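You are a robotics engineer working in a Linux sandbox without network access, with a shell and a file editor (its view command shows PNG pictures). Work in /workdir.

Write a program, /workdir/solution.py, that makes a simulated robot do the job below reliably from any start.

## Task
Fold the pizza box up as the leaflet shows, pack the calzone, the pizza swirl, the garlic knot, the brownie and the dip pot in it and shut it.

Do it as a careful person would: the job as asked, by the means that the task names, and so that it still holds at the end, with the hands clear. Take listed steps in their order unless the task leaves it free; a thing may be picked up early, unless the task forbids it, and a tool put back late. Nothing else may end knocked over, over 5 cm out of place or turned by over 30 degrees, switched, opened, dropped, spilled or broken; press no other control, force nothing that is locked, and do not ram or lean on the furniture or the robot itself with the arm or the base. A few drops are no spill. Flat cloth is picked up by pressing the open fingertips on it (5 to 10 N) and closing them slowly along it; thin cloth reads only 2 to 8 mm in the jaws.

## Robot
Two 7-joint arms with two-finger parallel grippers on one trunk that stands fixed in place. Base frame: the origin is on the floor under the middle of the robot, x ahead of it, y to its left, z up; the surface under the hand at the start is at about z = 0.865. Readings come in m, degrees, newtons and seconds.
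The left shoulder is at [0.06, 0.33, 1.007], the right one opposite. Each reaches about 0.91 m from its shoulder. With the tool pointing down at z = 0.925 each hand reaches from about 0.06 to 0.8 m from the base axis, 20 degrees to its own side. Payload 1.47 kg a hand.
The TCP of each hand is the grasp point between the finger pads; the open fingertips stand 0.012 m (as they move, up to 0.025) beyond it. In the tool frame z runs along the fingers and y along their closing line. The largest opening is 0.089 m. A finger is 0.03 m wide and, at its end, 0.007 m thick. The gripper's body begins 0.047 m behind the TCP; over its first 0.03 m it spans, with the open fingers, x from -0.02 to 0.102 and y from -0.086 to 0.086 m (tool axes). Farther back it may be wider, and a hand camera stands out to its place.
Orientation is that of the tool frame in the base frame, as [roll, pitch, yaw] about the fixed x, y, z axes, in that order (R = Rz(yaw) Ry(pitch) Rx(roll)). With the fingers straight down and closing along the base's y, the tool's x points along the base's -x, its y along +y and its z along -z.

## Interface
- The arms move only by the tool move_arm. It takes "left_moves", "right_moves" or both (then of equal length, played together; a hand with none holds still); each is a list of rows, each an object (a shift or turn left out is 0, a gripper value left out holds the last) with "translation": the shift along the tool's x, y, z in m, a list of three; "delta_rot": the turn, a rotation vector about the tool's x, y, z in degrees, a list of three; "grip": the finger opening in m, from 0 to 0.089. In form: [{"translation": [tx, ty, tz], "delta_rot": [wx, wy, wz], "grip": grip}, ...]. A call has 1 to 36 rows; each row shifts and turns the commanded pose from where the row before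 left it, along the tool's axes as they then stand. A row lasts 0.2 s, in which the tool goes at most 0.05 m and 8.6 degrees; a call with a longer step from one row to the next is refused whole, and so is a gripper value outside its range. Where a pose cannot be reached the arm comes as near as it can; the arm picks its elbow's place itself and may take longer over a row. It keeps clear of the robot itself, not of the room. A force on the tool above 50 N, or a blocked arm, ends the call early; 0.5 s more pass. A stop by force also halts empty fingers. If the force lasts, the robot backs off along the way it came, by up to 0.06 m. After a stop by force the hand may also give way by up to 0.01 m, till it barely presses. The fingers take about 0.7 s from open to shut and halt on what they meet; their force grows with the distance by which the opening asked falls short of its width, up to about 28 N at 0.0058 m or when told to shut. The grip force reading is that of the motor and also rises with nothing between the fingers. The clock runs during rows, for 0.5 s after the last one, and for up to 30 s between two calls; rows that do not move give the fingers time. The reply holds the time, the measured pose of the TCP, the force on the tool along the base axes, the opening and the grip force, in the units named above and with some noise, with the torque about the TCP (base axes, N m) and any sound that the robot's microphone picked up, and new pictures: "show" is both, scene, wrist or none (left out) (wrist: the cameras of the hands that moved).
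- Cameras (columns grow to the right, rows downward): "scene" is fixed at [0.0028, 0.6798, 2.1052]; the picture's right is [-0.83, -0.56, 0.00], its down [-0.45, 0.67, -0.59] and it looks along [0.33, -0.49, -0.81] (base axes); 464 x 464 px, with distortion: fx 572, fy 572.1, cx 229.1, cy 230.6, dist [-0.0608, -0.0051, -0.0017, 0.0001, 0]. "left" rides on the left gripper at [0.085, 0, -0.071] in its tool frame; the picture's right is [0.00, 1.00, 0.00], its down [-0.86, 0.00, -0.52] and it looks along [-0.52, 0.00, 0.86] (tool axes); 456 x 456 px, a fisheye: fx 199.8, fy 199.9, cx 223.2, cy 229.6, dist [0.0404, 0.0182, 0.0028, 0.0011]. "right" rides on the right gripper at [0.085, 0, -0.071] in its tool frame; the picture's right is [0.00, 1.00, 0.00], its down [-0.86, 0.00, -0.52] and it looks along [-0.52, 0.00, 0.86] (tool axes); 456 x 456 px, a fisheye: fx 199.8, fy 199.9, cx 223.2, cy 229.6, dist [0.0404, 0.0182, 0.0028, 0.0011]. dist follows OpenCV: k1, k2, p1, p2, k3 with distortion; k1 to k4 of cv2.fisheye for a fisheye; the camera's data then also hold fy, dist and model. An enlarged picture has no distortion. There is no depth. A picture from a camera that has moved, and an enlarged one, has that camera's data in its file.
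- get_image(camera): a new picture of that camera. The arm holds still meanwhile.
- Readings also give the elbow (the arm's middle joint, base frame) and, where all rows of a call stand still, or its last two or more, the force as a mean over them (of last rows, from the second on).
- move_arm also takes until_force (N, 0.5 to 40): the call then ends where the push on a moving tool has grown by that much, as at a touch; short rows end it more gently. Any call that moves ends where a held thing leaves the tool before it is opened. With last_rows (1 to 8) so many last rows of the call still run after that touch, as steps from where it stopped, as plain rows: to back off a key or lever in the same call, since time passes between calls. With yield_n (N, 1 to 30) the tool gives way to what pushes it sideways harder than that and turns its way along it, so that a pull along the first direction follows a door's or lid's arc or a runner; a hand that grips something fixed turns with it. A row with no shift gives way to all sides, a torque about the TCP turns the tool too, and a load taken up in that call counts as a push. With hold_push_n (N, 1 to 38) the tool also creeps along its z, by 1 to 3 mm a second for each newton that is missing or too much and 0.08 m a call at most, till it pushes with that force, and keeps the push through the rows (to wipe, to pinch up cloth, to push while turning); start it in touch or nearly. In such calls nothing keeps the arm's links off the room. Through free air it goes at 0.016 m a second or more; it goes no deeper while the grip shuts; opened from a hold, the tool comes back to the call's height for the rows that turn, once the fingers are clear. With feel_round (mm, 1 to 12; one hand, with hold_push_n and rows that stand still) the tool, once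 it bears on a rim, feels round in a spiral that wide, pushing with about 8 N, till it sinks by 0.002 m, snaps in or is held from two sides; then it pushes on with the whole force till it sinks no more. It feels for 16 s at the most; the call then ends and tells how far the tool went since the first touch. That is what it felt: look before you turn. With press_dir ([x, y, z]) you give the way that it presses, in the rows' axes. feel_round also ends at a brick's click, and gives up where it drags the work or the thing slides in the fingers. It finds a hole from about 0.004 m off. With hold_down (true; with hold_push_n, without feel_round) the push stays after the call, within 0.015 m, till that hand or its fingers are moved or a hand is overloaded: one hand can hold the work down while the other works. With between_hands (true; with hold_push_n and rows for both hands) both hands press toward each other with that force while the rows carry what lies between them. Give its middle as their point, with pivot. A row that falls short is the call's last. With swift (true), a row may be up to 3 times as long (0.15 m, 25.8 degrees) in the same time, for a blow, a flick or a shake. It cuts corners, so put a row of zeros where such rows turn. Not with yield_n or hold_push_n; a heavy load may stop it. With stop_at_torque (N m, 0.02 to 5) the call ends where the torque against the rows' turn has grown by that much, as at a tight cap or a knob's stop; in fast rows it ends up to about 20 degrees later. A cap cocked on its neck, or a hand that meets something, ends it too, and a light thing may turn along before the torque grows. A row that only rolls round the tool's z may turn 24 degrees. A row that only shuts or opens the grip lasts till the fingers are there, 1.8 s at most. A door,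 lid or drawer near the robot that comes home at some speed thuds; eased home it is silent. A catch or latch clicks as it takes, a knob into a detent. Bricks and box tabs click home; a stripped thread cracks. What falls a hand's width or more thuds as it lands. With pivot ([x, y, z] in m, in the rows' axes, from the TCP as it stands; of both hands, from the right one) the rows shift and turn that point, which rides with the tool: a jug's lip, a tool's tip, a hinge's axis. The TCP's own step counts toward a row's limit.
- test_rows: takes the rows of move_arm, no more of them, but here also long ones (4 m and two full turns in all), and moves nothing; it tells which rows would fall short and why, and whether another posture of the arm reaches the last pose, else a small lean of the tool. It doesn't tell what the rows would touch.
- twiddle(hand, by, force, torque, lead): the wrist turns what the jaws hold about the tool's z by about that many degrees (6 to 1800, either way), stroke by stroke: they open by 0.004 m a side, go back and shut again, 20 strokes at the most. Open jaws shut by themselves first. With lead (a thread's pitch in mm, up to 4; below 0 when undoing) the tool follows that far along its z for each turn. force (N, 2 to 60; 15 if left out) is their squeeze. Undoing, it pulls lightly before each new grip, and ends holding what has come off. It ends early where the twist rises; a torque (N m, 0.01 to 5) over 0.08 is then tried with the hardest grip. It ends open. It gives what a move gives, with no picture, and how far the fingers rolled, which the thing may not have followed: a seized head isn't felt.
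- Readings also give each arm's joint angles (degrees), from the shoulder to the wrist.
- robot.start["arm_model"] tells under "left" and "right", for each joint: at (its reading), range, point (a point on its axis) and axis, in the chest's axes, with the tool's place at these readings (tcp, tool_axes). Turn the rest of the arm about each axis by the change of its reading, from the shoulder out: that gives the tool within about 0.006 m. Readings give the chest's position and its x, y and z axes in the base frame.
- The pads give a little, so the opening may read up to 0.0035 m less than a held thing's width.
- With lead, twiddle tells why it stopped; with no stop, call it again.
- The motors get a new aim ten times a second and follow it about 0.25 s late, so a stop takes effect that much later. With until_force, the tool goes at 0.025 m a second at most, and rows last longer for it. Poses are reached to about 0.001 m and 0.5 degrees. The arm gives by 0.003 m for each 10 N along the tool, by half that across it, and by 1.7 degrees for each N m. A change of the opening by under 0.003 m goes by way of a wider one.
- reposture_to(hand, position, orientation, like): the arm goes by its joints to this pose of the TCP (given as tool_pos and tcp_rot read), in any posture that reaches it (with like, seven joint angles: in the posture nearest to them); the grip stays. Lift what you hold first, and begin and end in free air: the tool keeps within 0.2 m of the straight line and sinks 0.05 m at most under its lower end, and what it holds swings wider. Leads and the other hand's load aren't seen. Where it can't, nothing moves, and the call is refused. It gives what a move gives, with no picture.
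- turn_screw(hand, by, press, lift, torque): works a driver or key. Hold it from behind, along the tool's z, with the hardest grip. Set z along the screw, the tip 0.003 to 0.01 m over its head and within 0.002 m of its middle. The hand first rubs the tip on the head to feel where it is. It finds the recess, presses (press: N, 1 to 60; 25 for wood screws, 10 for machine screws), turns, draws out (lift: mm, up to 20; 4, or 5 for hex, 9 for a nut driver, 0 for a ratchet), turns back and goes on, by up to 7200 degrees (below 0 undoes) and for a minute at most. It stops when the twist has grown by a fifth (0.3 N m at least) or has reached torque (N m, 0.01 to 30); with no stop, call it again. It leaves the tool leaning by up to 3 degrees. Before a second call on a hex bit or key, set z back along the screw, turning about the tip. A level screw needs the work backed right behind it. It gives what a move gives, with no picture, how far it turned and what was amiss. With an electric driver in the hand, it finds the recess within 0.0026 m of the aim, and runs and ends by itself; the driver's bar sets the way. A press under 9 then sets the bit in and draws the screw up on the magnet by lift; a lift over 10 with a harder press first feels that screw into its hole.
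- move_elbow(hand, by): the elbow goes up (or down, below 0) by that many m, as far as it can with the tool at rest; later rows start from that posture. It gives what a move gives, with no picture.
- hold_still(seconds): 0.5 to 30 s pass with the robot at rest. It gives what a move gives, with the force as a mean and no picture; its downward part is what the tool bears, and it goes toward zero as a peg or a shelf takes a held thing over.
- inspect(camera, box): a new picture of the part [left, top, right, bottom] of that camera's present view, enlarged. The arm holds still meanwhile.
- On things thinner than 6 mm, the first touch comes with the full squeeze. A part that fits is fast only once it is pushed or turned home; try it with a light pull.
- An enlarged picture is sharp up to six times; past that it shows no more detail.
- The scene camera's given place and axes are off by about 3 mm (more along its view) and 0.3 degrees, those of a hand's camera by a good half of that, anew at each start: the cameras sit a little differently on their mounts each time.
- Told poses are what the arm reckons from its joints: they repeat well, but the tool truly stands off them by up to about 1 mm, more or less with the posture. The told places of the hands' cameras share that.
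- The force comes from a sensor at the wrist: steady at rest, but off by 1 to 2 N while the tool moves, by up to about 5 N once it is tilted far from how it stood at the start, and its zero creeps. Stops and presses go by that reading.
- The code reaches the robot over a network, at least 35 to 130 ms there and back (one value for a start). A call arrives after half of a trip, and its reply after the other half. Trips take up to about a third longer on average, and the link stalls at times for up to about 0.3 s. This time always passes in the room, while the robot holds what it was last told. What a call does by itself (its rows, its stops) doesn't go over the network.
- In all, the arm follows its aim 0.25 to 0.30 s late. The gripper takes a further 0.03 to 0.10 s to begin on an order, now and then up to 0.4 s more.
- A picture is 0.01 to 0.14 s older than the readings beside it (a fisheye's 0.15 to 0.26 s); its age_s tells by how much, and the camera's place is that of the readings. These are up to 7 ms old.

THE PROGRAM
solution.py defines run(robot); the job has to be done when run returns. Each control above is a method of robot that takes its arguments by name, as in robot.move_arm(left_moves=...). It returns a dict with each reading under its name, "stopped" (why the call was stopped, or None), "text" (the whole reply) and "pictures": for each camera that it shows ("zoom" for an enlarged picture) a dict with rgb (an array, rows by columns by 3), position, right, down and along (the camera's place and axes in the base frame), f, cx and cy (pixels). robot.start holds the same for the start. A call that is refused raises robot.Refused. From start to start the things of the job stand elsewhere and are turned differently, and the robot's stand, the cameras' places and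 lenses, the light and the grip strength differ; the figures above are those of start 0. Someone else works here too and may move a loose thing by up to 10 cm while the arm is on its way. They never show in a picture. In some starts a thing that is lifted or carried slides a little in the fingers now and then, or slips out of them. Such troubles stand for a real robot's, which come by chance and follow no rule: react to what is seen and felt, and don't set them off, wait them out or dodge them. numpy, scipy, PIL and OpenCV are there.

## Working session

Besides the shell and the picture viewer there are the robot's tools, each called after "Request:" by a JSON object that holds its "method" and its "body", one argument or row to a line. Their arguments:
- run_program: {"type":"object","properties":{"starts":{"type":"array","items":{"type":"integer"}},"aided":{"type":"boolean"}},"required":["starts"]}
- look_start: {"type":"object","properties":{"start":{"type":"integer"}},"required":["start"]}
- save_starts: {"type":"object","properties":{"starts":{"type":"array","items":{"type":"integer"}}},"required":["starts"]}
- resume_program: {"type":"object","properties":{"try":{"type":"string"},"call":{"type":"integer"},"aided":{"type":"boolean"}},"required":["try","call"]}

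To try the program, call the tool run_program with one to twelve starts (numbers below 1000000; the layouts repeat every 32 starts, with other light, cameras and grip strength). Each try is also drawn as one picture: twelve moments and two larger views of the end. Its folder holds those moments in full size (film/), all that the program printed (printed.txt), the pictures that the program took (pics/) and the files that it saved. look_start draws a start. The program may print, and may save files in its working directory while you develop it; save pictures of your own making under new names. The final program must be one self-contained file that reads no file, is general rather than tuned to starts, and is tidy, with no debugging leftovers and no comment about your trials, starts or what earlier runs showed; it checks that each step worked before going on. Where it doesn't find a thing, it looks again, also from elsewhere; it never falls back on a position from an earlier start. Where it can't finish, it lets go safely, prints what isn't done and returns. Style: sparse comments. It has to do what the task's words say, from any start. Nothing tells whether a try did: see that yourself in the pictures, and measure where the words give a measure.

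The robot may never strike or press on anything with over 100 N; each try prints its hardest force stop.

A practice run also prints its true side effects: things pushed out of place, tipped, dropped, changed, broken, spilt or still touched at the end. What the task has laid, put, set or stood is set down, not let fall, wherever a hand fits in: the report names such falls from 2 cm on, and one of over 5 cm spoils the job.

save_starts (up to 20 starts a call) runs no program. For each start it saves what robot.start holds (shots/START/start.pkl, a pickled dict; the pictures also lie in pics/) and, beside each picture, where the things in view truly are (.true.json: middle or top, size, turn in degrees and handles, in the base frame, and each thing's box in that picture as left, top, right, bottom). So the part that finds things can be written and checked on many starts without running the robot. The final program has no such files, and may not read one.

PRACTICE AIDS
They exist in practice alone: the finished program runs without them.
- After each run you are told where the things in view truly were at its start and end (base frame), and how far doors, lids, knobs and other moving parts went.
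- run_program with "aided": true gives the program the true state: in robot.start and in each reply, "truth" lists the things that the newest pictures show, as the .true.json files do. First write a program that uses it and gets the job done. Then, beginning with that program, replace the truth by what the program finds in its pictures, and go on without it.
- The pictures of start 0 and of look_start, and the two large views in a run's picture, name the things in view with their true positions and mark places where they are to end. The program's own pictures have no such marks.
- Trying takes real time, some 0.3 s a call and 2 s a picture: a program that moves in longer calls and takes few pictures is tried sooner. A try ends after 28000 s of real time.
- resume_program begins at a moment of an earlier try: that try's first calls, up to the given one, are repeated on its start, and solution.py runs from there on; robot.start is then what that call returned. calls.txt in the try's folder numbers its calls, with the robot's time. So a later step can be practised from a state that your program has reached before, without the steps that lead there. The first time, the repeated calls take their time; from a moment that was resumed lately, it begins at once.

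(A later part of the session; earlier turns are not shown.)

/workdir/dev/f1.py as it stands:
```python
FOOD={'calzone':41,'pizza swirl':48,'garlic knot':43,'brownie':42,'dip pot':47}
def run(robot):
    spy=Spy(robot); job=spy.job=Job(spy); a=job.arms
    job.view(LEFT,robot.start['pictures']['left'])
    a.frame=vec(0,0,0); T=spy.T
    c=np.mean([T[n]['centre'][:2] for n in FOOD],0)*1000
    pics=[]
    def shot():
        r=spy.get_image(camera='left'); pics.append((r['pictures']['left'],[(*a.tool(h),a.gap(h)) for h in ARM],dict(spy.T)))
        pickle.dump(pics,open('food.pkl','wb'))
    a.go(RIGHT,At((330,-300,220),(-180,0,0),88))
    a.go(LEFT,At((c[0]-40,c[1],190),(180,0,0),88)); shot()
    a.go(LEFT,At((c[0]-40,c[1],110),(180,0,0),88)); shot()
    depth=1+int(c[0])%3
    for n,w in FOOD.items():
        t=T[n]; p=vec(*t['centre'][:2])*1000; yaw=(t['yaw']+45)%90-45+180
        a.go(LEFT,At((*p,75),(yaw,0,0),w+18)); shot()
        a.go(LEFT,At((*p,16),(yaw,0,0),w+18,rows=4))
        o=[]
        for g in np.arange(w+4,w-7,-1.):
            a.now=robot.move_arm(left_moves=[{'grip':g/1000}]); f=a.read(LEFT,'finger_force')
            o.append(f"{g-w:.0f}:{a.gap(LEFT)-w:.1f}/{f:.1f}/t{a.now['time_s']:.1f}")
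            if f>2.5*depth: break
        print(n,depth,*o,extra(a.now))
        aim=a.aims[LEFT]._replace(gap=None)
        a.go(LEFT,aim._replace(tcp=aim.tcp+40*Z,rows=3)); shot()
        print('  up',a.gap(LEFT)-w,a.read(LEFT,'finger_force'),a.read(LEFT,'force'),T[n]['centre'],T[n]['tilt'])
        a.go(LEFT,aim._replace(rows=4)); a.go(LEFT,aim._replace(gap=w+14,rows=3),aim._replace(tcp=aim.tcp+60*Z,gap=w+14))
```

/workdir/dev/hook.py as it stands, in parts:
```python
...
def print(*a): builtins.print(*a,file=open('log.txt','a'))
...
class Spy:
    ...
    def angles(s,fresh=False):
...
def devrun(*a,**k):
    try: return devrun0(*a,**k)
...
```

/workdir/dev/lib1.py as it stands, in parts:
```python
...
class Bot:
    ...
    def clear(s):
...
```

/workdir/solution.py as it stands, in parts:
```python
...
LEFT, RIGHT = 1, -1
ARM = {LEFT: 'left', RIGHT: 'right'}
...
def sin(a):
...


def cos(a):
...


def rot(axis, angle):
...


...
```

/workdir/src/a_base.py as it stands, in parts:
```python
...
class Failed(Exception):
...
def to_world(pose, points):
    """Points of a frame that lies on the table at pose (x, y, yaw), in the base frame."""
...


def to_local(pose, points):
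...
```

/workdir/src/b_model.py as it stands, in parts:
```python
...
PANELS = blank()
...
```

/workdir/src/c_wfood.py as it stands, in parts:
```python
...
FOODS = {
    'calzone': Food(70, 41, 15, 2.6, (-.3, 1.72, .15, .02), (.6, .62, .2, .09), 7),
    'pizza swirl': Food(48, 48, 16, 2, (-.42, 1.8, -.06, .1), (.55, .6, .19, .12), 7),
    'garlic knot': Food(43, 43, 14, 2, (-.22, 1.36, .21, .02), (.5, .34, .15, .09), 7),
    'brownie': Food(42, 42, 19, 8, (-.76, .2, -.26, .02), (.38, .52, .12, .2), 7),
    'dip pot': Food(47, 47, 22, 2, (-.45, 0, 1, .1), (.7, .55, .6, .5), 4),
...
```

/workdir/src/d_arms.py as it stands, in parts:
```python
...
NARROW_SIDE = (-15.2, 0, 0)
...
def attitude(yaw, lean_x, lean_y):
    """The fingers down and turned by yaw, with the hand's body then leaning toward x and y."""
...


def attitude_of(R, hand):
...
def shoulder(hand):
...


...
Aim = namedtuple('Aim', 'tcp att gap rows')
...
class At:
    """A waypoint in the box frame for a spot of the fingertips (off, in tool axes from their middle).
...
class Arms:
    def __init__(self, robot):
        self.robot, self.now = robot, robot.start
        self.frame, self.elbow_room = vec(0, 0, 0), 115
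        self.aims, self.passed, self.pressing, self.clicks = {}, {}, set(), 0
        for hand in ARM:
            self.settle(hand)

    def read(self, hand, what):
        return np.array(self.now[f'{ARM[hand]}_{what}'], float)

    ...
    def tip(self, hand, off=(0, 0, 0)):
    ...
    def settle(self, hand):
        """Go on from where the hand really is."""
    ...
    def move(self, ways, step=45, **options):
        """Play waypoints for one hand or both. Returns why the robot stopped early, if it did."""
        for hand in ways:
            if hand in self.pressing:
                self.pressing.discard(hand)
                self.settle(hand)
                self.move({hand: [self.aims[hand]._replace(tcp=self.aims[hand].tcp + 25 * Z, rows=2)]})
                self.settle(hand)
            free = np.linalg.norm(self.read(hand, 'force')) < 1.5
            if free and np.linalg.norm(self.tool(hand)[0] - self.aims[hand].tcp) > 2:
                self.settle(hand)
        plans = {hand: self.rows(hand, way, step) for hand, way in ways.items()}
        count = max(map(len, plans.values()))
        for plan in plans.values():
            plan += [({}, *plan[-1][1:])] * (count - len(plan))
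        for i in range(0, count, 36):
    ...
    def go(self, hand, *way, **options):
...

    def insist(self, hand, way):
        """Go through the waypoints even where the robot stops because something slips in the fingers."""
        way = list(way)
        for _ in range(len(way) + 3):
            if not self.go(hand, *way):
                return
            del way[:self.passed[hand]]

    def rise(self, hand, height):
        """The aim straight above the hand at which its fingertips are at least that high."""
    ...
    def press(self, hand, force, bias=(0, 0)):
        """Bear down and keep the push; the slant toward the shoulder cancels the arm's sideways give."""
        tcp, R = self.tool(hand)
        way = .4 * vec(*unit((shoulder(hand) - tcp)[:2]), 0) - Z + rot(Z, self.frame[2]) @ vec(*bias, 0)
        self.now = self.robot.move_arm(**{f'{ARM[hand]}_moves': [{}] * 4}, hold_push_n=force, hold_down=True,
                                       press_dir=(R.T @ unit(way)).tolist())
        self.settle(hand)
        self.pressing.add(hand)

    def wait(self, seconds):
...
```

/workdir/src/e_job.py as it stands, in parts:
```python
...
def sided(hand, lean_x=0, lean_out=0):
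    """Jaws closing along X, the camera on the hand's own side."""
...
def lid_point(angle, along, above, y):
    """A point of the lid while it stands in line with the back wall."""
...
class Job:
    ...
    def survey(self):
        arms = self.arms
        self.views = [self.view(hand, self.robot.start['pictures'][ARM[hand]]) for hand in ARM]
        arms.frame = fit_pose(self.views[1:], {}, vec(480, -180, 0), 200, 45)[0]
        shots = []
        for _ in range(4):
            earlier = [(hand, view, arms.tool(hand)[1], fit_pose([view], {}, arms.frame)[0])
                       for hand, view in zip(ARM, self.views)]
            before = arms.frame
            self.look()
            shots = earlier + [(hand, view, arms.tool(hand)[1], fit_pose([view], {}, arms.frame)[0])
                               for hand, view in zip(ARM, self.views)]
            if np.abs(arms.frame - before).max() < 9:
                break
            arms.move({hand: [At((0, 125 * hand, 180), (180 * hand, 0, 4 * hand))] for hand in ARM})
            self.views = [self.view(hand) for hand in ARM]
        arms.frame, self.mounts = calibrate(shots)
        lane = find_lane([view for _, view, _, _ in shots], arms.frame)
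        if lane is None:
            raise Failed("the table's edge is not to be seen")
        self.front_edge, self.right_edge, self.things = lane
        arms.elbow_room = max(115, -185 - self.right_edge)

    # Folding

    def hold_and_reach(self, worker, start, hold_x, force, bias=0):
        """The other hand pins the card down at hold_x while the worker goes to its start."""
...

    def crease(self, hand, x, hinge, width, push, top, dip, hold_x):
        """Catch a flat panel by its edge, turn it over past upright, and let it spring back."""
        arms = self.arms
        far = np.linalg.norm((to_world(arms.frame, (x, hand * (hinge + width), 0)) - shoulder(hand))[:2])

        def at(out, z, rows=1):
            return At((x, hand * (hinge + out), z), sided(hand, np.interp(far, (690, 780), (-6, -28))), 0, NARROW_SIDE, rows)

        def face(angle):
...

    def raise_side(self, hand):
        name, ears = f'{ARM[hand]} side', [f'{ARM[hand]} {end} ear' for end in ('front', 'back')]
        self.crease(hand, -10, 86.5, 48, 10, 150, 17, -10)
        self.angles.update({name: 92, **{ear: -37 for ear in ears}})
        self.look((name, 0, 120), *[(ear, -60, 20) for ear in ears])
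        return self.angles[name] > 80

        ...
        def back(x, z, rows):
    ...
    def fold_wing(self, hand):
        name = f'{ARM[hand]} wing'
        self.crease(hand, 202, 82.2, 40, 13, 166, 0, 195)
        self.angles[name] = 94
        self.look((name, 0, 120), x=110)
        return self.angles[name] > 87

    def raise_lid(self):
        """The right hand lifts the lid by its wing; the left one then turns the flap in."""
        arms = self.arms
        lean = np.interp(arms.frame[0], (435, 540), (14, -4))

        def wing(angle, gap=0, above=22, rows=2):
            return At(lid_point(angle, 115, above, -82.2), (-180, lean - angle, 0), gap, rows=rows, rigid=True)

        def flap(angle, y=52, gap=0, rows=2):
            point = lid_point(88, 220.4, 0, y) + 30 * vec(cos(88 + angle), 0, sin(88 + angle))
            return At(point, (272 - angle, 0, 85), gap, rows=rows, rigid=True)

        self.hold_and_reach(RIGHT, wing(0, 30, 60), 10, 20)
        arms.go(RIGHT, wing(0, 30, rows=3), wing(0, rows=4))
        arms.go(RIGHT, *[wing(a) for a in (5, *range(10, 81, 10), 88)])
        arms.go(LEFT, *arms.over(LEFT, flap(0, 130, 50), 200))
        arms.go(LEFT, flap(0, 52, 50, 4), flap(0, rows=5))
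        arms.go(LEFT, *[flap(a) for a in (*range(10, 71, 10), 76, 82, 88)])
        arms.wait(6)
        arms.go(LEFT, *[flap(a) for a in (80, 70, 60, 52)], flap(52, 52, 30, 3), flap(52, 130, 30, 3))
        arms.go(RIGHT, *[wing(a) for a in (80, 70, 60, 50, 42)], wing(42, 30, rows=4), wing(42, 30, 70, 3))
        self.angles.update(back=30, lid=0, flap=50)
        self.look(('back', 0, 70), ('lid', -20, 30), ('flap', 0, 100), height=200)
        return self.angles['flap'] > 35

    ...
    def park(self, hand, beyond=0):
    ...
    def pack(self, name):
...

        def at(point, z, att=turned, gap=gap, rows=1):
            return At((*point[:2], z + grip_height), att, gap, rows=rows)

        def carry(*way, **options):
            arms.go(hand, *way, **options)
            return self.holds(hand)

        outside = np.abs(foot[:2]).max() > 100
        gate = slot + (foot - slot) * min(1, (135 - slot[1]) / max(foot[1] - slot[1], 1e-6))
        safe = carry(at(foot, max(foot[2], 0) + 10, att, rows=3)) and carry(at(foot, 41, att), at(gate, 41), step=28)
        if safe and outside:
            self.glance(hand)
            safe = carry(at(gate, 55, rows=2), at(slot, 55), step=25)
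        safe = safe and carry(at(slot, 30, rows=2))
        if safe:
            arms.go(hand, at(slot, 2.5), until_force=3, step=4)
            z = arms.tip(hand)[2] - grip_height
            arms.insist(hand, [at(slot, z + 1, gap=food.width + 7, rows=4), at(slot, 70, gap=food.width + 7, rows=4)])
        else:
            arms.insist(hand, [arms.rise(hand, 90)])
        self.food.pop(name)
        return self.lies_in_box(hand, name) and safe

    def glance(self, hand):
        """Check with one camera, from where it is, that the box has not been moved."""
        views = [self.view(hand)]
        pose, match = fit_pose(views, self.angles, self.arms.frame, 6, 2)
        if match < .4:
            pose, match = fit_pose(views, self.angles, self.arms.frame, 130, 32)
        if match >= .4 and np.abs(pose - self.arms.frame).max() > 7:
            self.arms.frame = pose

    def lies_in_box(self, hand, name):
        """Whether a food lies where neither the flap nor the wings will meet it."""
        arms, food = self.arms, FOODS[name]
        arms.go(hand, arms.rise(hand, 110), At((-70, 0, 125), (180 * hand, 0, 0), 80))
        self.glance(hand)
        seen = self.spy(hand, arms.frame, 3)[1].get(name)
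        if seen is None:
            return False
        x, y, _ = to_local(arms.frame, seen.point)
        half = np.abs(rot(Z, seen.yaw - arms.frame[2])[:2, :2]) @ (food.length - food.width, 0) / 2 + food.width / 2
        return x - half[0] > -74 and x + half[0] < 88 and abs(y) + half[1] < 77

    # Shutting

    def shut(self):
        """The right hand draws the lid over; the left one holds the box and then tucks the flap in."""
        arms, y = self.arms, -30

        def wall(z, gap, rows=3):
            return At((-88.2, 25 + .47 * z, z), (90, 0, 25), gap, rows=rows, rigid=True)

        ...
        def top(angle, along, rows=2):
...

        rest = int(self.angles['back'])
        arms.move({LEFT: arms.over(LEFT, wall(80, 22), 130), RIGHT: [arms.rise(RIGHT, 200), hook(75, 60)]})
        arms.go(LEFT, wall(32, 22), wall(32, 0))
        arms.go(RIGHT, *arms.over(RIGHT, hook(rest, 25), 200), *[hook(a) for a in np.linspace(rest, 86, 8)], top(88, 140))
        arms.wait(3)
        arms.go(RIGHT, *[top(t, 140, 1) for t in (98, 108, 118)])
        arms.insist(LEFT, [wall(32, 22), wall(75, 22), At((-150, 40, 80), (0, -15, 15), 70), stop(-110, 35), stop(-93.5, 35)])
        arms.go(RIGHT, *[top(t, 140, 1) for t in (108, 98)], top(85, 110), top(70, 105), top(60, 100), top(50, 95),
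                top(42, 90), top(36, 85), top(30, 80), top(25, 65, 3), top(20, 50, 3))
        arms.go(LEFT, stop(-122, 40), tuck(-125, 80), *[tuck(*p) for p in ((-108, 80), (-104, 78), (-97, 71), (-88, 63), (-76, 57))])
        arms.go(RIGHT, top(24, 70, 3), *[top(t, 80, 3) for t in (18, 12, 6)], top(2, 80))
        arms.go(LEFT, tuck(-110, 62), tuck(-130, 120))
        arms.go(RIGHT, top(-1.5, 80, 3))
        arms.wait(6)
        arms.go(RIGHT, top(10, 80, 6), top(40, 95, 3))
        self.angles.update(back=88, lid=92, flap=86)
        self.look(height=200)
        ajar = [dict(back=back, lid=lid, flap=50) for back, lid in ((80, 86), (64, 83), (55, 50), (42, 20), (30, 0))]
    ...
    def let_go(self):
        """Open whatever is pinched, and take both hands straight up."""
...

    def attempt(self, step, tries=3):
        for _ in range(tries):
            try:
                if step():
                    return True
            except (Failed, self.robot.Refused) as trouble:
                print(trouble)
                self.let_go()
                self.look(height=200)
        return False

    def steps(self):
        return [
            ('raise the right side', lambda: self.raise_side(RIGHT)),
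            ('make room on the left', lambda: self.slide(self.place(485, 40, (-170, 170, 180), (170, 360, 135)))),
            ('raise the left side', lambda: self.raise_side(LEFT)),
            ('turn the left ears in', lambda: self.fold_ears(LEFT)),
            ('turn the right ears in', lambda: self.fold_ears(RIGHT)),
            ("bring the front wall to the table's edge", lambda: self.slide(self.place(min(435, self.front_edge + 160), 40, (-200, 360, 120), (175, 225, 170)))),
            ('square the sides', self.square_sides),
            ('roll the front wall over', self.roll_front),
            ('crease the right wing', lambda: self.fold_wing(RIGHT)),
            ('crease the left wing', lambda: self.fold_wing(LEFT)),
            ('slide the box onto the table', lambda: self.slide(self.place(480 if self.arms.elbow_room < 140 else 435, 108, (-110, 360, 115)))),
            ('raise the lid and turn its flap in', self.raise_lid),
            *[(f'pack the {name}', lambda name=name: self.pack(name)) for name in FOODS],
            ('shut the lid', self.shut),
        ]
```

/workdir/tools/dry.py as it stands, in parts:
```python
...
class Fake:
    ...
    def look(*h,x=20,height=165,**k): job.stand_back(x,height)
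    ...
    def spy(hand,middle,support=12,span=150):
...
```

```bash
cd /workdir && python3 - <<'E'
s=open('src/e_job.py').read()
def rep(a,b,n=1):
    global s
    assert s.count(a)==n,(a,s.count(a))
    s=s.replace(a,b)

# crease: skip the catch when the panel already stands
a=s.index("    def crease("); b=s.index("    def raise_side")
s=s[:a]+'''    def crease(self, hand, name, x, push, top, dip, hold_x):
        """Catch a flat panel by its edge, turn it over past upright, and let it spring back."""
        arms, (hinge, edge) = self.arms, np.percentile(np.abs(PANELS[name][3])[:, 1], (0, 100))
        width, far = edge - hinge, np.linalg.norm((to_world(arms.frame, (x, hand * edge, 0)) - shoulder(hand))[:2])

        def at(out, z, rows=1):
            return At((x, hand * (hinge + out), z), sided(hand, np.interp(far, (690, 780), (-6, -28))), 0, NARROW_SIDE, rows)

        def face(angle):
            r = width - 7
            return r * cos(angle) + 1.5 * sin(angle), 1.5 + r * sin(angle) - 1.5 * cos(angle)

        def catch(r):
            arms.go(hand, at(width + 7, 6, 3))
            idle = arms.read(hand, 'force')
            for _ in range(3):
                arms.go(hand, at(width + 7, -4), until_force=3, step=2)
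                z = arms.tip(hand, NARROW_SIDE)[2]
                if z < 3:
                    break
            else:
                raise Failed('something lies under the finger')
            arms.go(hand, at(r, z, 8), *[at(r * cos(a), z + r * sin(a), 2) for a in range(6, 61, 6)])
            if np.linalg.norm(arms.read(hand, 'force') - idle) > 5:
                return True
            arms.go(hand, at(width + 7, 50, 2))
            return False

        self.hold_and_reach(hand, at(width + 7, 20), hold_x, 28, .15)
        if self.angles.get(name, 0) > 50:
            z = .55 * width
        elif any(catch(width - push - more) for more in (0, 3, 5)):
            z = arms.tip(hand, NARROW_SIDE)[2] - 2.5
        else:
            return
        out, down = face(top)
        arms.go(hand, at(15, z, 3), at(6, z + 1, 2), *[at(*face(a), 2) for a in [*range(100, top, 10), top]],
                at(out + .2 * dip, down - dip, 4))
        arms.wait(8)
        arms.go(hand, *[at(*face(a), 2) for a in range(top, 60, -10)], at(24, 70))

'''+s[b:]
rep("self.crease(hand, -10, 86.5, 48, 10, 150, 17, -10)","self.crease(hand, name, -10, 10, 150, 17, -10)")
rep("self.crease(hand, 202, 82.2, 40, 13, 166, 0, 195)","self.crease(hand, name, 202, 13, 166, 0, 195)")
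rep("return self.angles[name] > 87","return self.angles[name] > 89")

# wing pinch follows the wing's real slant
rep('''            return At(lid_point(angle, 115, above, -82.2), (-180, lean - angle, 0), gap, rows=rows, rigid=True)
''','''            att = attitude_of(rot(Y, -angle) @ attitude(-180, lean, slant), RIGHT)
            return At(lid_point(angle, 115, above, above * sin(slant) - 82.2), att, gap, rows=rows, rigid=True)
''')
rep("lean = np.interp(arms.frame[0], (435, 540), (14, -4))","lean, slant = np.interp(arms.frame[0], (435, 540), (14, -4)), self.angles['right wing'] - 90")

# packing
a=s.index("        outside = np.abs(foot[:2]).max() > 100"); b=s.index("    def glance")
s=s[:a]+'''        gate = slot + (foot - slot) * min(1, (135 - slot[1]) / max(foot[1] - slot[1], 1e-6))
        try:
            if carry(at(foot, max(foot[2], 0) + 10, att, rows=3)) and carry(at(foot, 41, att), at(gate, 41), step=28):
                if np.abs(foot[:2]).max() > 100:
                    self.glance(hand)
                    arms.insist(hand, [at(gate, 55, rows=2), at(slot, 55)], step=25)
                arms.insist(hand, [at(slot, 30, rows=2)])
        finally:
            self.set_down(hand, grip_height + 2.5, food.width + 7)
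        self.food.pop(name)
        return name in self.packed(hand)

    def set_down(self, hand, lowest, gap):
        """Lower the fingertips till something bears them or they are that low, open, and rise."""
        arms = self.arms

        def at(z, gap=None, rows=1):
            aim = arms.aims[hand]
            return Aim(aim.tcp + (z - arms.tip(hand)[2]) * Z, aim.att, gap, rows)

        arms.go(hand, at(lowest), until_force=3, step=4)
        z = arms.tip(hand)[2]
        arms.insist(hand, [at(z + 1, gap, 4), at(max(z + 30, 75), gap, 4)])

'''+s[b:]
a=s.index("    def lies_in_box"); b=s.index("    # Shutting")
s=s[:a]+'''    def packed(self, hand):
        """The foods that lie in the box, where neither the flap nor the wings will meet them."""
        arms, names = self.arms, []
        arms.go(hand, arms.rise(hand, 110), At((-70, 0, 125), (180 * hand, 0, 0), 80))
        self.glance(hand)
        for name, seen in self.spy(hand, arms.frame, 3)[1].items():
            food, (x, y, _) = FOODS[name], to_local(arms.frame, seen.point)
            half = np.abs(rot(Z, seen.yaw - arms.frame[2])[:2, :2]) @ (food.length - food.width, 0) / 2 + food.width / 2
            if x - half[0] > -74 and x + half[0] < 88 and abs(y) + half[1] < 77:
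                names.append(name)
        return names

    def check_food(self):
        hand = min(ARM, key=lambda h: np.linalg.norm(self.arms.tip(h)))
        self.park(-hand)
        self.food.clear()
        packed = self.packed(hand)
        return all([self.pack(name) for name in FOODS if name not in packed])

'''+s[b:]
rep("            ('shut the lid', self.shut),","            ('see that all the food is in', self.check_food),\n            ('shut the lid', self.shut),")

# shut: force watch
rep('''        arms.go(RIGHT, *[top(t, 140, 1) for t in (108, 98)], top(85, 110), top(70, 105), top(60, 100), top(50, 95),
                top(42, 90), top(36, 85), top(30, 80), top(25, 65, 3), top(20, 50, 3))
''','''        arms.go(RIGHT, *[top(t, 140, 1) for t in (108, 98)], top(85, 110), top(70, 105), top(60, 100))
        if arms.go(RIGHT, top(50, 95), top(42, 90), top(36, 85), top(30, 80), until_force=12):
            raise Failed('the lid catches on something')
        arms.go(RIGHT, top(25, 65, 3), top(20, 50, 3))
''')
a=s.index("    def attempt("); b=s.index("    def steps")
s=s[:a]+'''    def attempt(self, step, tries=3):
        upset = False
        for _ in range(tries):
            try:
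                if upset:
                    self.let_go()
                    self.look(height=200)
                    upset = False
                if step():
                    return True
            except (Failed, self.robot.Refused) as trouble:
                print(trouble)
                upset = True
        return False

'''+s[b:]
open('src/e_job.py','w').write(s)

s=open('src/d_arms.py').read()
rep("def insist(self, hand, way):","def insist(self, hand, way, **options):")
rep("if not self.go(hand, *way):","if not self.go(hand, *way, **options):")
open('src/d_arms.py','w').write(s)
open('src/z_run.py','w').write('''

def run(robot):
    job = Job(robot)
    left = [('find the box', job.survey), *job.steps()]
    while left and job.attempt(left[0][1]):
        del left[0]
    with suppress(Failed, robot.Refused):
        job.let_go()
    print('Not done: ' + ', '.join(name for name, _ in left) if left else 'The box is folded, packed and shut.')
''')
s=open('src/e_job.py').read()
rep("        arms.elbow_room = max(115, -185 - self.right_edge)\n","        arms.elbow_room = max(115, -185 - self.right_edge)\n        return True\n")
open('src/e_job.py','w').write(s)
E
python3 tools/dry.py '[5,30]' '[0,8,9,11,12,17,18]' 2>&1 | tail -30; grep -n STATE runs/043_start12/log.txt | cut -c1-60
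```

```text
5 0 raise the right side t33 arm140 hand33 handarm97 near318 far-504 j629 lean-22 leaflet340 low60 yaw37 wall23
5 8 crease the right wing t35 arm137 hand31 handarm94 near443 far-580 j646 lean-22 leaflet198 low60 yaw50 wall23
5 9 crease the left wing t35 arm137 hand31 handarm94 near485 far-583 j652 lean-22 leaflet198 low60 yaw50 wall36
5 11 raise the lid and turn its flap in t41 arm149 hand38 handarm98 near275 far-634 j617 lean-85 leaflet68 low60 yaw48 wall25
5 12 pack the calzone t34 arm235 hand98 handarm125 near258 far-566 j655 lean-4 leaflet326 low78 yaw50 wall26
5 17 see that all the food is in t129 arm202 hand81 handarm90 near249 far-625 j651 lean-0 leaflet233 low77 yaw50 wall27
5 18 shut the lid t57 arm168 hand31 handarm98 near341 far-627 j629 lean-28 leaflet38 low64 yaw30 wall27
5 [467. -98.   0.] t661 n284 L4
30 0 raise the right side t33 arm146 hand40 handarm108 near390 far-631 j642 lean-32 leaflet388 low48 yaw40 wall154
30 8 crease the right wing t36 arm141 hand36 handarm101 near462 far-631 j651 lean-29 leaflet318 low53 yaw50 wall232
30 9 crease the left wing t35 arm142 hand35 handarm97 near534 far-627 j653 lean-22 leaflet320 low51 yaw50 wall236
30 11 raise the lid and turn its flap in t41 arm149 hand37 handarm85 near293 far-627 j611 lean-92 leaflet213 low53 yaw48 wall235
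30 12 pack the calzone t35 arm239 hand106 handarm138 near454 far-631 j657 lean-9 leaflet355 low74 yaw50 wall201
30 17 see that all the food is in t136 arm235 hand106 handarm137 near399 far-633 j651 lean-11 leaflet343 low71 yaw50 wall201
30 18 shut the lid t57 arm155 hand31 handarm87 near436 far-628 j632 lean-41 leaflet184 low64 yaw30 wall201
30 [ 540. -175.    0.] t674 n288 L9
5:STATE 4 {'frame': [550.21, -319.21, 14.9], 'angles': {}, '
18:STATE 16 {'frame': [545.89, -316.58, 14.46], 'angles': {'
26:STATE 23 {'frame': [485.0, -315.58, 0.44], 'angles': {'ri
39:STATE 35 {'frame': [483.69, -315.15, -0.87], 'angles': {'
53:STATE 48 {'frame': [484.56, -319.96, -0.87], 'angles': {'
67:STATE 61 {'frame': [481.94, -317.33, -0.87], 'angles': {'
75:STATE 68 {'frame': [434.12, -250.21, 0.27], 'angles': {'r
81:STATE 73 {'frame': [435.0, -250.21, 0.71], 'angles': {'ri
```

```bash
cd /workdir && cat > rs <<'E'
#!/bin/bash
# ./rs run_start call first last [tries]: build a dev solution that goes on from that STATE line
S=$(grep "^STATE $2 " /workdir/runs/$1/log.txt | tail -1 | cut -d' ' -f3-)
/workdir/mk "devrun(robot,$3,$4,$S,${5:-3})"
E
chmod +x rs; ./rs 043_start12 73 7 9; ./st 043_start12 7 20 220; sed -n 70,76p runs/043_start12/calls.txt | cut -c1-100
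```

```text
== 7 roll the front wall over
#74 t202 L(-217,11,11)a(271,-10,16)F(0,0,0)g0 R(59,-36,12)a(-269,1,-22)F(-2,0,0)g0 box(1,0,0)
#75 t204 R(58,-36,8)a(-269,-1,-22)F(-2,2,22)g0 box(1,0,0)
#76 t211 L(-134,12,70)a(271,-10,16)F(-2,1,0)g0 fw63 wt8 iw6 box(1,-1,0)
#77 t215 L(-57,17,55)a(271,0,12)F(-2,0,4)g0 wt78 iw11 box(1,-1,-1) d148(54)
#78 t223 L(-90,13,27)a(271,-1,11)F(-1,-5,11)g48 iw59 box(2,-1,-1)
#79 t224 L(-90,14,27)a(270,-1,11)F(-3,-2,13)g48 iw59 box(2,-1,-1)
#80 t228 L(-88,19,52)a(271,0,8)F(0,2,5)g30 fw59 wt70 iw48 box(2,-1,-1) !! stopped in row 9 (left hand): the held thing left the tool
#81 t229 L(-83,18,52)a(271,-1,8)F(0,1,2)g0 fw57 wt72 iw46 box(2,-1,-1) !! touch 
#82 t231 L(-86,18,69)a(271,0,8)F(0,0,0)g0 fw55 wt60 iw34 box(2,-1,-1) d148(52)
#83 t232 R(52,-36,17)a(-269,0,-22)F(-2,0,0)g0 fw56 wt61 iw34 box(1,-1,-1)
#84 t235 L(21,114,163)a(271,0,4)F(0,0,0)g0 R(21,-115,165)a(-269,0,-4)F(-1,0,0)g0 wt56 iw33 box(1,-1,-1)
LOOK 86 [ 435.  -251.1    0.6] m0.58 err [-1.  -0.1  0.6] 
   CHECK FAILED
== 7 roll the front wall over
#87 t240 L(-218,13,10)a(271,-10,16)F(0,0,0)g0 R(61,-36,12)a(-269,0,-22)F(-2,1,0)g0 fw52 wt56 iw33 box(1,0,-1)
#88 t241 R(60,-36,8)a(-269,-1,-22)F(-1,3,22)g0 fw52 wt56 iw33 box(1,0,-1)
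#89 t248 L(-135,14,71)a(271,-10,16)F(0,0,0)g0 fw52 wt56 iw33 box(1,0,-1)
#90 t252 L(-57,18,51)a(271,0,12)F(0,0,0)g0 fw52 wt56 iw33 box(1,-1,-1) d148(54)
#91 t261 L(-88,17,15)a(271,0,10)F(0,0,0)g9 fw21 wt51 iw31 box(1,-1,-1)
70 196.9 s move_arm
71 198.7 s move_arm
72 198.8 s get_image
73 198.9 s get_image
74 202.5 s move_arm
75 204.0 s move_arm
76 211.2 s move_arm
```

Request:
{"method": "resume_program", "body": {
  "try": "043_start12",
  "call": 73,
  "aided": true
}}

```text
start 12: the program ran to its end; ended at 323 s after 56 calls; force stops 0; side effects: pizza lid is still touched; picture: runs/044_start12/film.png
truly, at the start (base frame, m): pizza box middle [0.551, -0.32, 0.866], turned -75.0 degrees; calzone middle [0.5, 0.07, 0.888], turned 19.0 degrees; pizza box inside top [0.552, -0.32, 0.868], turned -75.0 degrees; pizza swirl middle [0.58, -0.068, 0.886], turned -71.0 degrees; garlic knot middle [0.501, -0.088, 0.888], turned -71.0 degrees; brownie middle [0.48, -0.012, 0.887], turned -71.0 degrees; dip pot middle [0.56, 0.009, 0.888], turned -71.0 degrees; serving board middle [0.519, -0.002, 0.871], turned -75.0 degrees; pizza box left front ear middle [0.409, -0.243, 0.866], turned to -0.0 degrees (shut 90.0, open 0.0); pizza box inner wall middle [0.386, -0.363, 0.866], turned to -0.0 degrees (shut 90.0, open 0.0); pizza box wall top middle [0.412, -0.356, 0.866], turned to -0.0 degrees (shut 90.0, open 0.0); pizza box front wall middle [0.439, -0.349, 0.866], turned to -0.0 degrees (shut 90.0, open 0.0); pizza box left side middle [0.523, -0.213, 0.866], turned to 0.0 degrees (shut 90.0, open 0.0); pizza box right front ear middle [0.465, -0.457, 0.866], turned to -0.0 degrees (shut 90.0, open 0.0); slice of bread middle [0.745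, 0.09, 0.893], turned -80.0 degrees
truly, at the end (base frame, m): pizza box middle [0.416, -0.245, 0.867], turned -89.0 degrees; calzone middle [0.5, 0.07, 0.888], turned 19.0 degrees; pizza box inside top [0.418, -0.245, 0.868], turned -89.0 degrees; pizza swirl middle [0.58, -0.068, 0.886], turned -71.0 degrees; garlic knot middle [0.501, -0.088, 0.888], turned -71.0 degrees; brownie middle [0.48, -0.012, 0.887], turned -71.0 degrees; dip pot middle [0.56, 0.009, 0.888], turned -71.0 degrees; pizza box right lid wing middle [0.646, -0.322, 0.885], turned to 96.0 degrees (shut 90.0, open 0.0); pizza box lid middle [0.642, -0.242, 0.866], turned to 0.2 degrees (shut 90.0, open 0.0); pizza box left lid wing middle [0.644, -0.141, 0.867], turned to 0.4 degrees (shut 90.0, open 0.0); pizza box back wall middle [0.532, -0.243, 0.866], turned to -0.2 degrees (shut 90.0, open 0.0); pizza box right back ear middle [0.505, -0.303, 0.89], turned to 88.8 degrees (shut 90.0, open 0.0); serving board middle [0.519, -0.002, 0.871], turned -75.0 degrees; pizza box left back ear middle [0.505, -0.184, 0.891], turned to 86.6 degrees (shut 90.0, open 0.0); pizza box lid flap middle [0.748, -0.24, 0.867], turned to 0.2 degrees (shut 90.0, open 0.0); pizza box right side middle [0.417, -0.331, 0.891], turned to 91.0 degrees (shut 90.0, open 0.0)
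truly, parts that move: pizza box left front ear turns from 90 (shut) to 0 (open) degrees: -0 at the start, -50.4 to 160.4 on the way, 89.6 at the end; pizza box inner wall turns from 90 (shut) to 0 (open) degrees: -0 at the start, -0 to 109.5 on the way, 95.3 at the end; pizza box wall top turns from 90 (shut) to 0 (open) degrees: -0 at the start, -0 to 92.5 on the way, 83.7 at the end; pizza box front wall turns from 90 (shut) to 0 (open) degrees: -0 at the start, -0.2 to 90.5 on the way, 89.4 at the end; pizza box left side turns from 90 (shut) to 0 (open) degrees: 0 at the start, 0 to 152.5 on the way, 89.9 at the end; pizza box right front ear turns from 90 (shut) to 0 (open) degrees: -0 at the start, -69.5 to 157.6 on the way, 89.6 at the end; pizza box right side turns from 90 (shut) to 0 (open) degrees: 0 at the start, 0 to 158 on the way, 91 at the end; pizza box right back ear turns from 90 (shut) to 0 (open) degrees: 0 at the start, -69.5 to 153.6 on the way, 88.8 at the end
```

```bash
cd /workdir && ./st 044_start12 7 70 200
```

```text
== 7 roll the front wall over
#1 t202 L(-218,13,10)a(270,-10,16)F(0,0,0)g0 R(59,-36,12)a(-269,0,-22)F(-2,0,0)g0 box(1,0,0)
#2 t203 R(57,-36,8)a(-269,-1,-22)F(-2,3,22)g0 box(1,0,0)
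#3 t210 L(-134,13,71)a(270,-10,16)F(-2,0,1)g0 fw62 wt8 iw7 box(1,-1,0)
#4 t214 L(-58,18,55)a(271,0,12)F(-2,0,4)g0 wt77 iw11 box(1,-1,-1) d147(54)
#5 t217 L(-78,19,57)a(270,8,10)F(1,1,2)g52 fw79 iw9 box(1,-1,-1)
#6 t226 L(-88,19,15)a(271,0,10)F(4,-2,0)g9 wt71 iw110 box(0,-1,0)
#7 t231 L(-87,18,61)a(271,0,8)F(0,0,0)g0 wt78 iw101 box(0,-1,0)
#8 t232 L(-86,19,53)a(271,0,8)F(-1,0,2)g0 wt84 box(0,-1,0) !! touch heard: click, click | 
#9 t234 L(-86,18,69)a(271,0,8)F(0,0,0)g0 wt84 box(0,-1,0) d148(52)
#10 t235 R(51,-36,18)a(-269,1,-22)F(-2,1,0)g0 wt84 box(-2,-1,0)
#11 t237 L(21,115,164)a(271,0,4)F(0,0,0)g0 R(21,-115,167)a(-269,0,-4)F(0,0,0)g0 wt84 box(-2,-1,0)
#12 t238 L(20,114,164)a(271,0,4)F(0,0,0)g0 R(21,-115,167)a(-269,0,-4)F(-1,0,0)g0 wt84 box(-2,-1,0) REPOSTURE (-8,-15,0,118,0,78,85)(-2,-15,-5,118,3,78,82)
LOOK 14 [ 433.2 -250.6    1. ] m0.65 err [0.2 0.4 0. ] 
== 8 crease the right wing
#15 t243 L(195,36,11)a(271,-4,25)F(0,0,0)g0 R(202,-144,20)a(-269,-6,0)F(-1,0,0)g0 box(0,0,0)
#16 t245 L(194,37,8)a(271,-5,26)F(5,-2,17)g0 box(0,0,0)
#17 t246 R(202,-144,6)a(-269,-6,0)F(0,0,0)g0 box(0,0,0)
#18 t248 R(201,-145,1)a(-269,-6,0)F(0,0,0)g0 box(0,0,0) !! touch 
#19 t254 R(201,-124,29)a(-270,-6,1)F(-4,-15,8)g0 Rw45 box(0,2,0)
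#20 t260 R(203,-65,14)a(-269,-6,0)F(-1,-1,3)g0 Rw160 box(0,2,0) d146(54)
#21 t268 L(194,39,8)a(271,-6,26)F(1,4,28)g0 R(203,-64,14)a(-269,-6,0)F(-1,-1,3)g0 Rw161 box(0,2,0) d146(54)
#22 t274 R(202,-120,69)a(-269,-6,0)F(-1,1,0)g0 box(0,2,0)
#23 t276 L(188,40,8)a(271,-4,25)F(3,0,6)g0 box(-5,3,0)
#24 t279 L(109,114,159)a(271,-3,7)F(0,0,0)g0 R(110,-115,166)a(-269,0,-4)F(0,0,0)g0 box(-5,3,0)
LOOK 26 [ 427.5 -248.     1.1] m0.65 err [-0.5 -0.   0.1] Rw99/96
== 9 crease the left wing
#27 t282 L(202,144,20)a(271,-15,0)F(0,0,0)g0 R(195,-36,13)a(-269,1,-22)F(-1,1,0)g0 box(0,0,0)
#28 t284 R(193,-36,8)a(-269,-1,-22)F(-1,-1,22)g0 box(0,0,0)
#29 t285 L(202,144,12)a(271,-15,0)F(-2,1,7)g0 box(0,0,0)
#30 t286 L(202,144,12)a(271,-15,0)F(0,0,2)g0 box(0,0,0) !! touch 
#31 t287 L(201,145,13)a(271,-14,0)F(0,0,0)g0 box(0,0,0) !! touch 
#32 t288 L(201,145,13)a(271,-14,0)F(0,0,0)g0 box(0,0,0) !! touch 
something lies under the finger
#33 t291 L(203,145,149)a(271,-16,1)F(0,0,0)g0 box(0,0,0)
#34 t292 R(185,-32,10)a(-269,0,-22)F(-2,1,0)g0 box(-6,2,0)
#35 t293 R(193,-36,151)a(-269,-1,-22)F(-2,1,0)g0 box(-6,2,0)
#36 t296 L(19,115,200)a(271,0,4)F(0,0,0)g0 R(20,-115,200)a(-269,0,-4)F(0,0,0)g0 wt84 box(-6,2,0)
LOOK 38 [ 420.9 -246.3    1. ] m0.63 err [-1.1 -0.3  0. ] 
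== 9 crease the left wing
#39 t300 L(201,144,20)a(271,-13,0)F(0,0,0)g0 R(195,-36,12)a(-269,1,-22)F(-2,0,0)g0 box(1,0,0)
#40 t302 R(194,-36,8)a(-269,-1,-22)F(-1,-1,22)g0 box(1,0,0)
#41 t303 L(201,144,12)a(271,-13,0)F(-2,2,6)g0 box(1,0,0)
#42 t304 L(200,144,12)a(271,-13,0)F(0,0,0)g0 box(1,0,0) !! touch 
#43 t305 L(201,144,12)a(271,-13,0)F(0,0,0)g0 box(1,0,0) !! touch 
#44 t306 L(200,145,12)a(271,-13,0)F(0,0,0)g0 box(1,0,0) !! touch 
something lies under the finger
#45 t308 L(200,145,149)a(271,-15,1)F(0,1,0)g0 box(1,0,0)
#46 t309 R(185,-33,11)a(-269,0,-22)F(-1,1,1)g0 box(-5,1,0)
#47 t310 R(194,-37,149)a(-269,-2,-22)F(-2,1,0)g0 box(-5,1,0)
#48 t313 L(20,114,200)a(271,0,4)F(0,0,0)g0 R(20,-115,199)a(-269,0,-4)F(0,0,0)g0 wt84 box(-5,1,0)
LOOK 50 [ 414.8 -244.1    1. ] m0.65 err [-1.2  0.9  0. ] 
== 9 crease the left wing
#51 t316 L(203,144,20)a(271,-12,0)F(0,0,0)g0 R(196,-36,11)a(-269,1,-22)F(-2,1,0)g0 box(1,-1,0)
#52 t318 R(194,-35,8)a(-269,-1,-22)F(-1,-1,24)g0 box(1,-1,0)
#53 t319 L(203,144,12)a(271,-12,0)F(-3,2,7)g0 box(1,-1,0)
#54 t320 L(203,144,12)a(271,-12,0)F(-1,0,2)g0 box(1,-1,0) !! touch 
#55 t321 L(203,145,12)a(271,-12,0)F(0,0,0)g0 box(1,-1,0) !! touch 
#56 t322 L(203,144,12)a(271,-12,0)F(0,0,0)g0 box(1,-1,0) !! touch 
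something lies under the finger
```

```bash
cd /workdir && python3 - <<'E'
s=open('src/d_arms.py').read()
def rep(a,b,n=1):
    global s
    assert s.count(a)==n,(a,s.count(a))
    s=s.replace(a,b)
rep("{}, {}, set(), 0","{}, {}, {}, 0")
rep('''                self.pressing.discard(hand)
                self.settle(hand)
                self.move({hand: [self.aims[hand]._replace(tcp=self.aims[hand].tcp + 25 * Z, rows=2)]})
''','''                self.settle(hand)
                self.move({hand: [self.aims[hand]._replace(tcp=self.aims[hand].tcp - 30 * self.pressing.pop(hand), rows=2)]})
''')
rep("self.pressing.add(hand)","self.pressing[hand] = way")
open('src/d_arms.py','w').write(s)
E
./mk 'devrun(robot)'; python3 tools/dry.py '[12]' '[9]'
```

```text
12 9 crease the left wing t35 arm147 hand40 handarm109 near509 far-628 j651 lean-25 leaflet310 low43 yaw50 wall161
12 [ 495. -251.    0.] t669 n291
```

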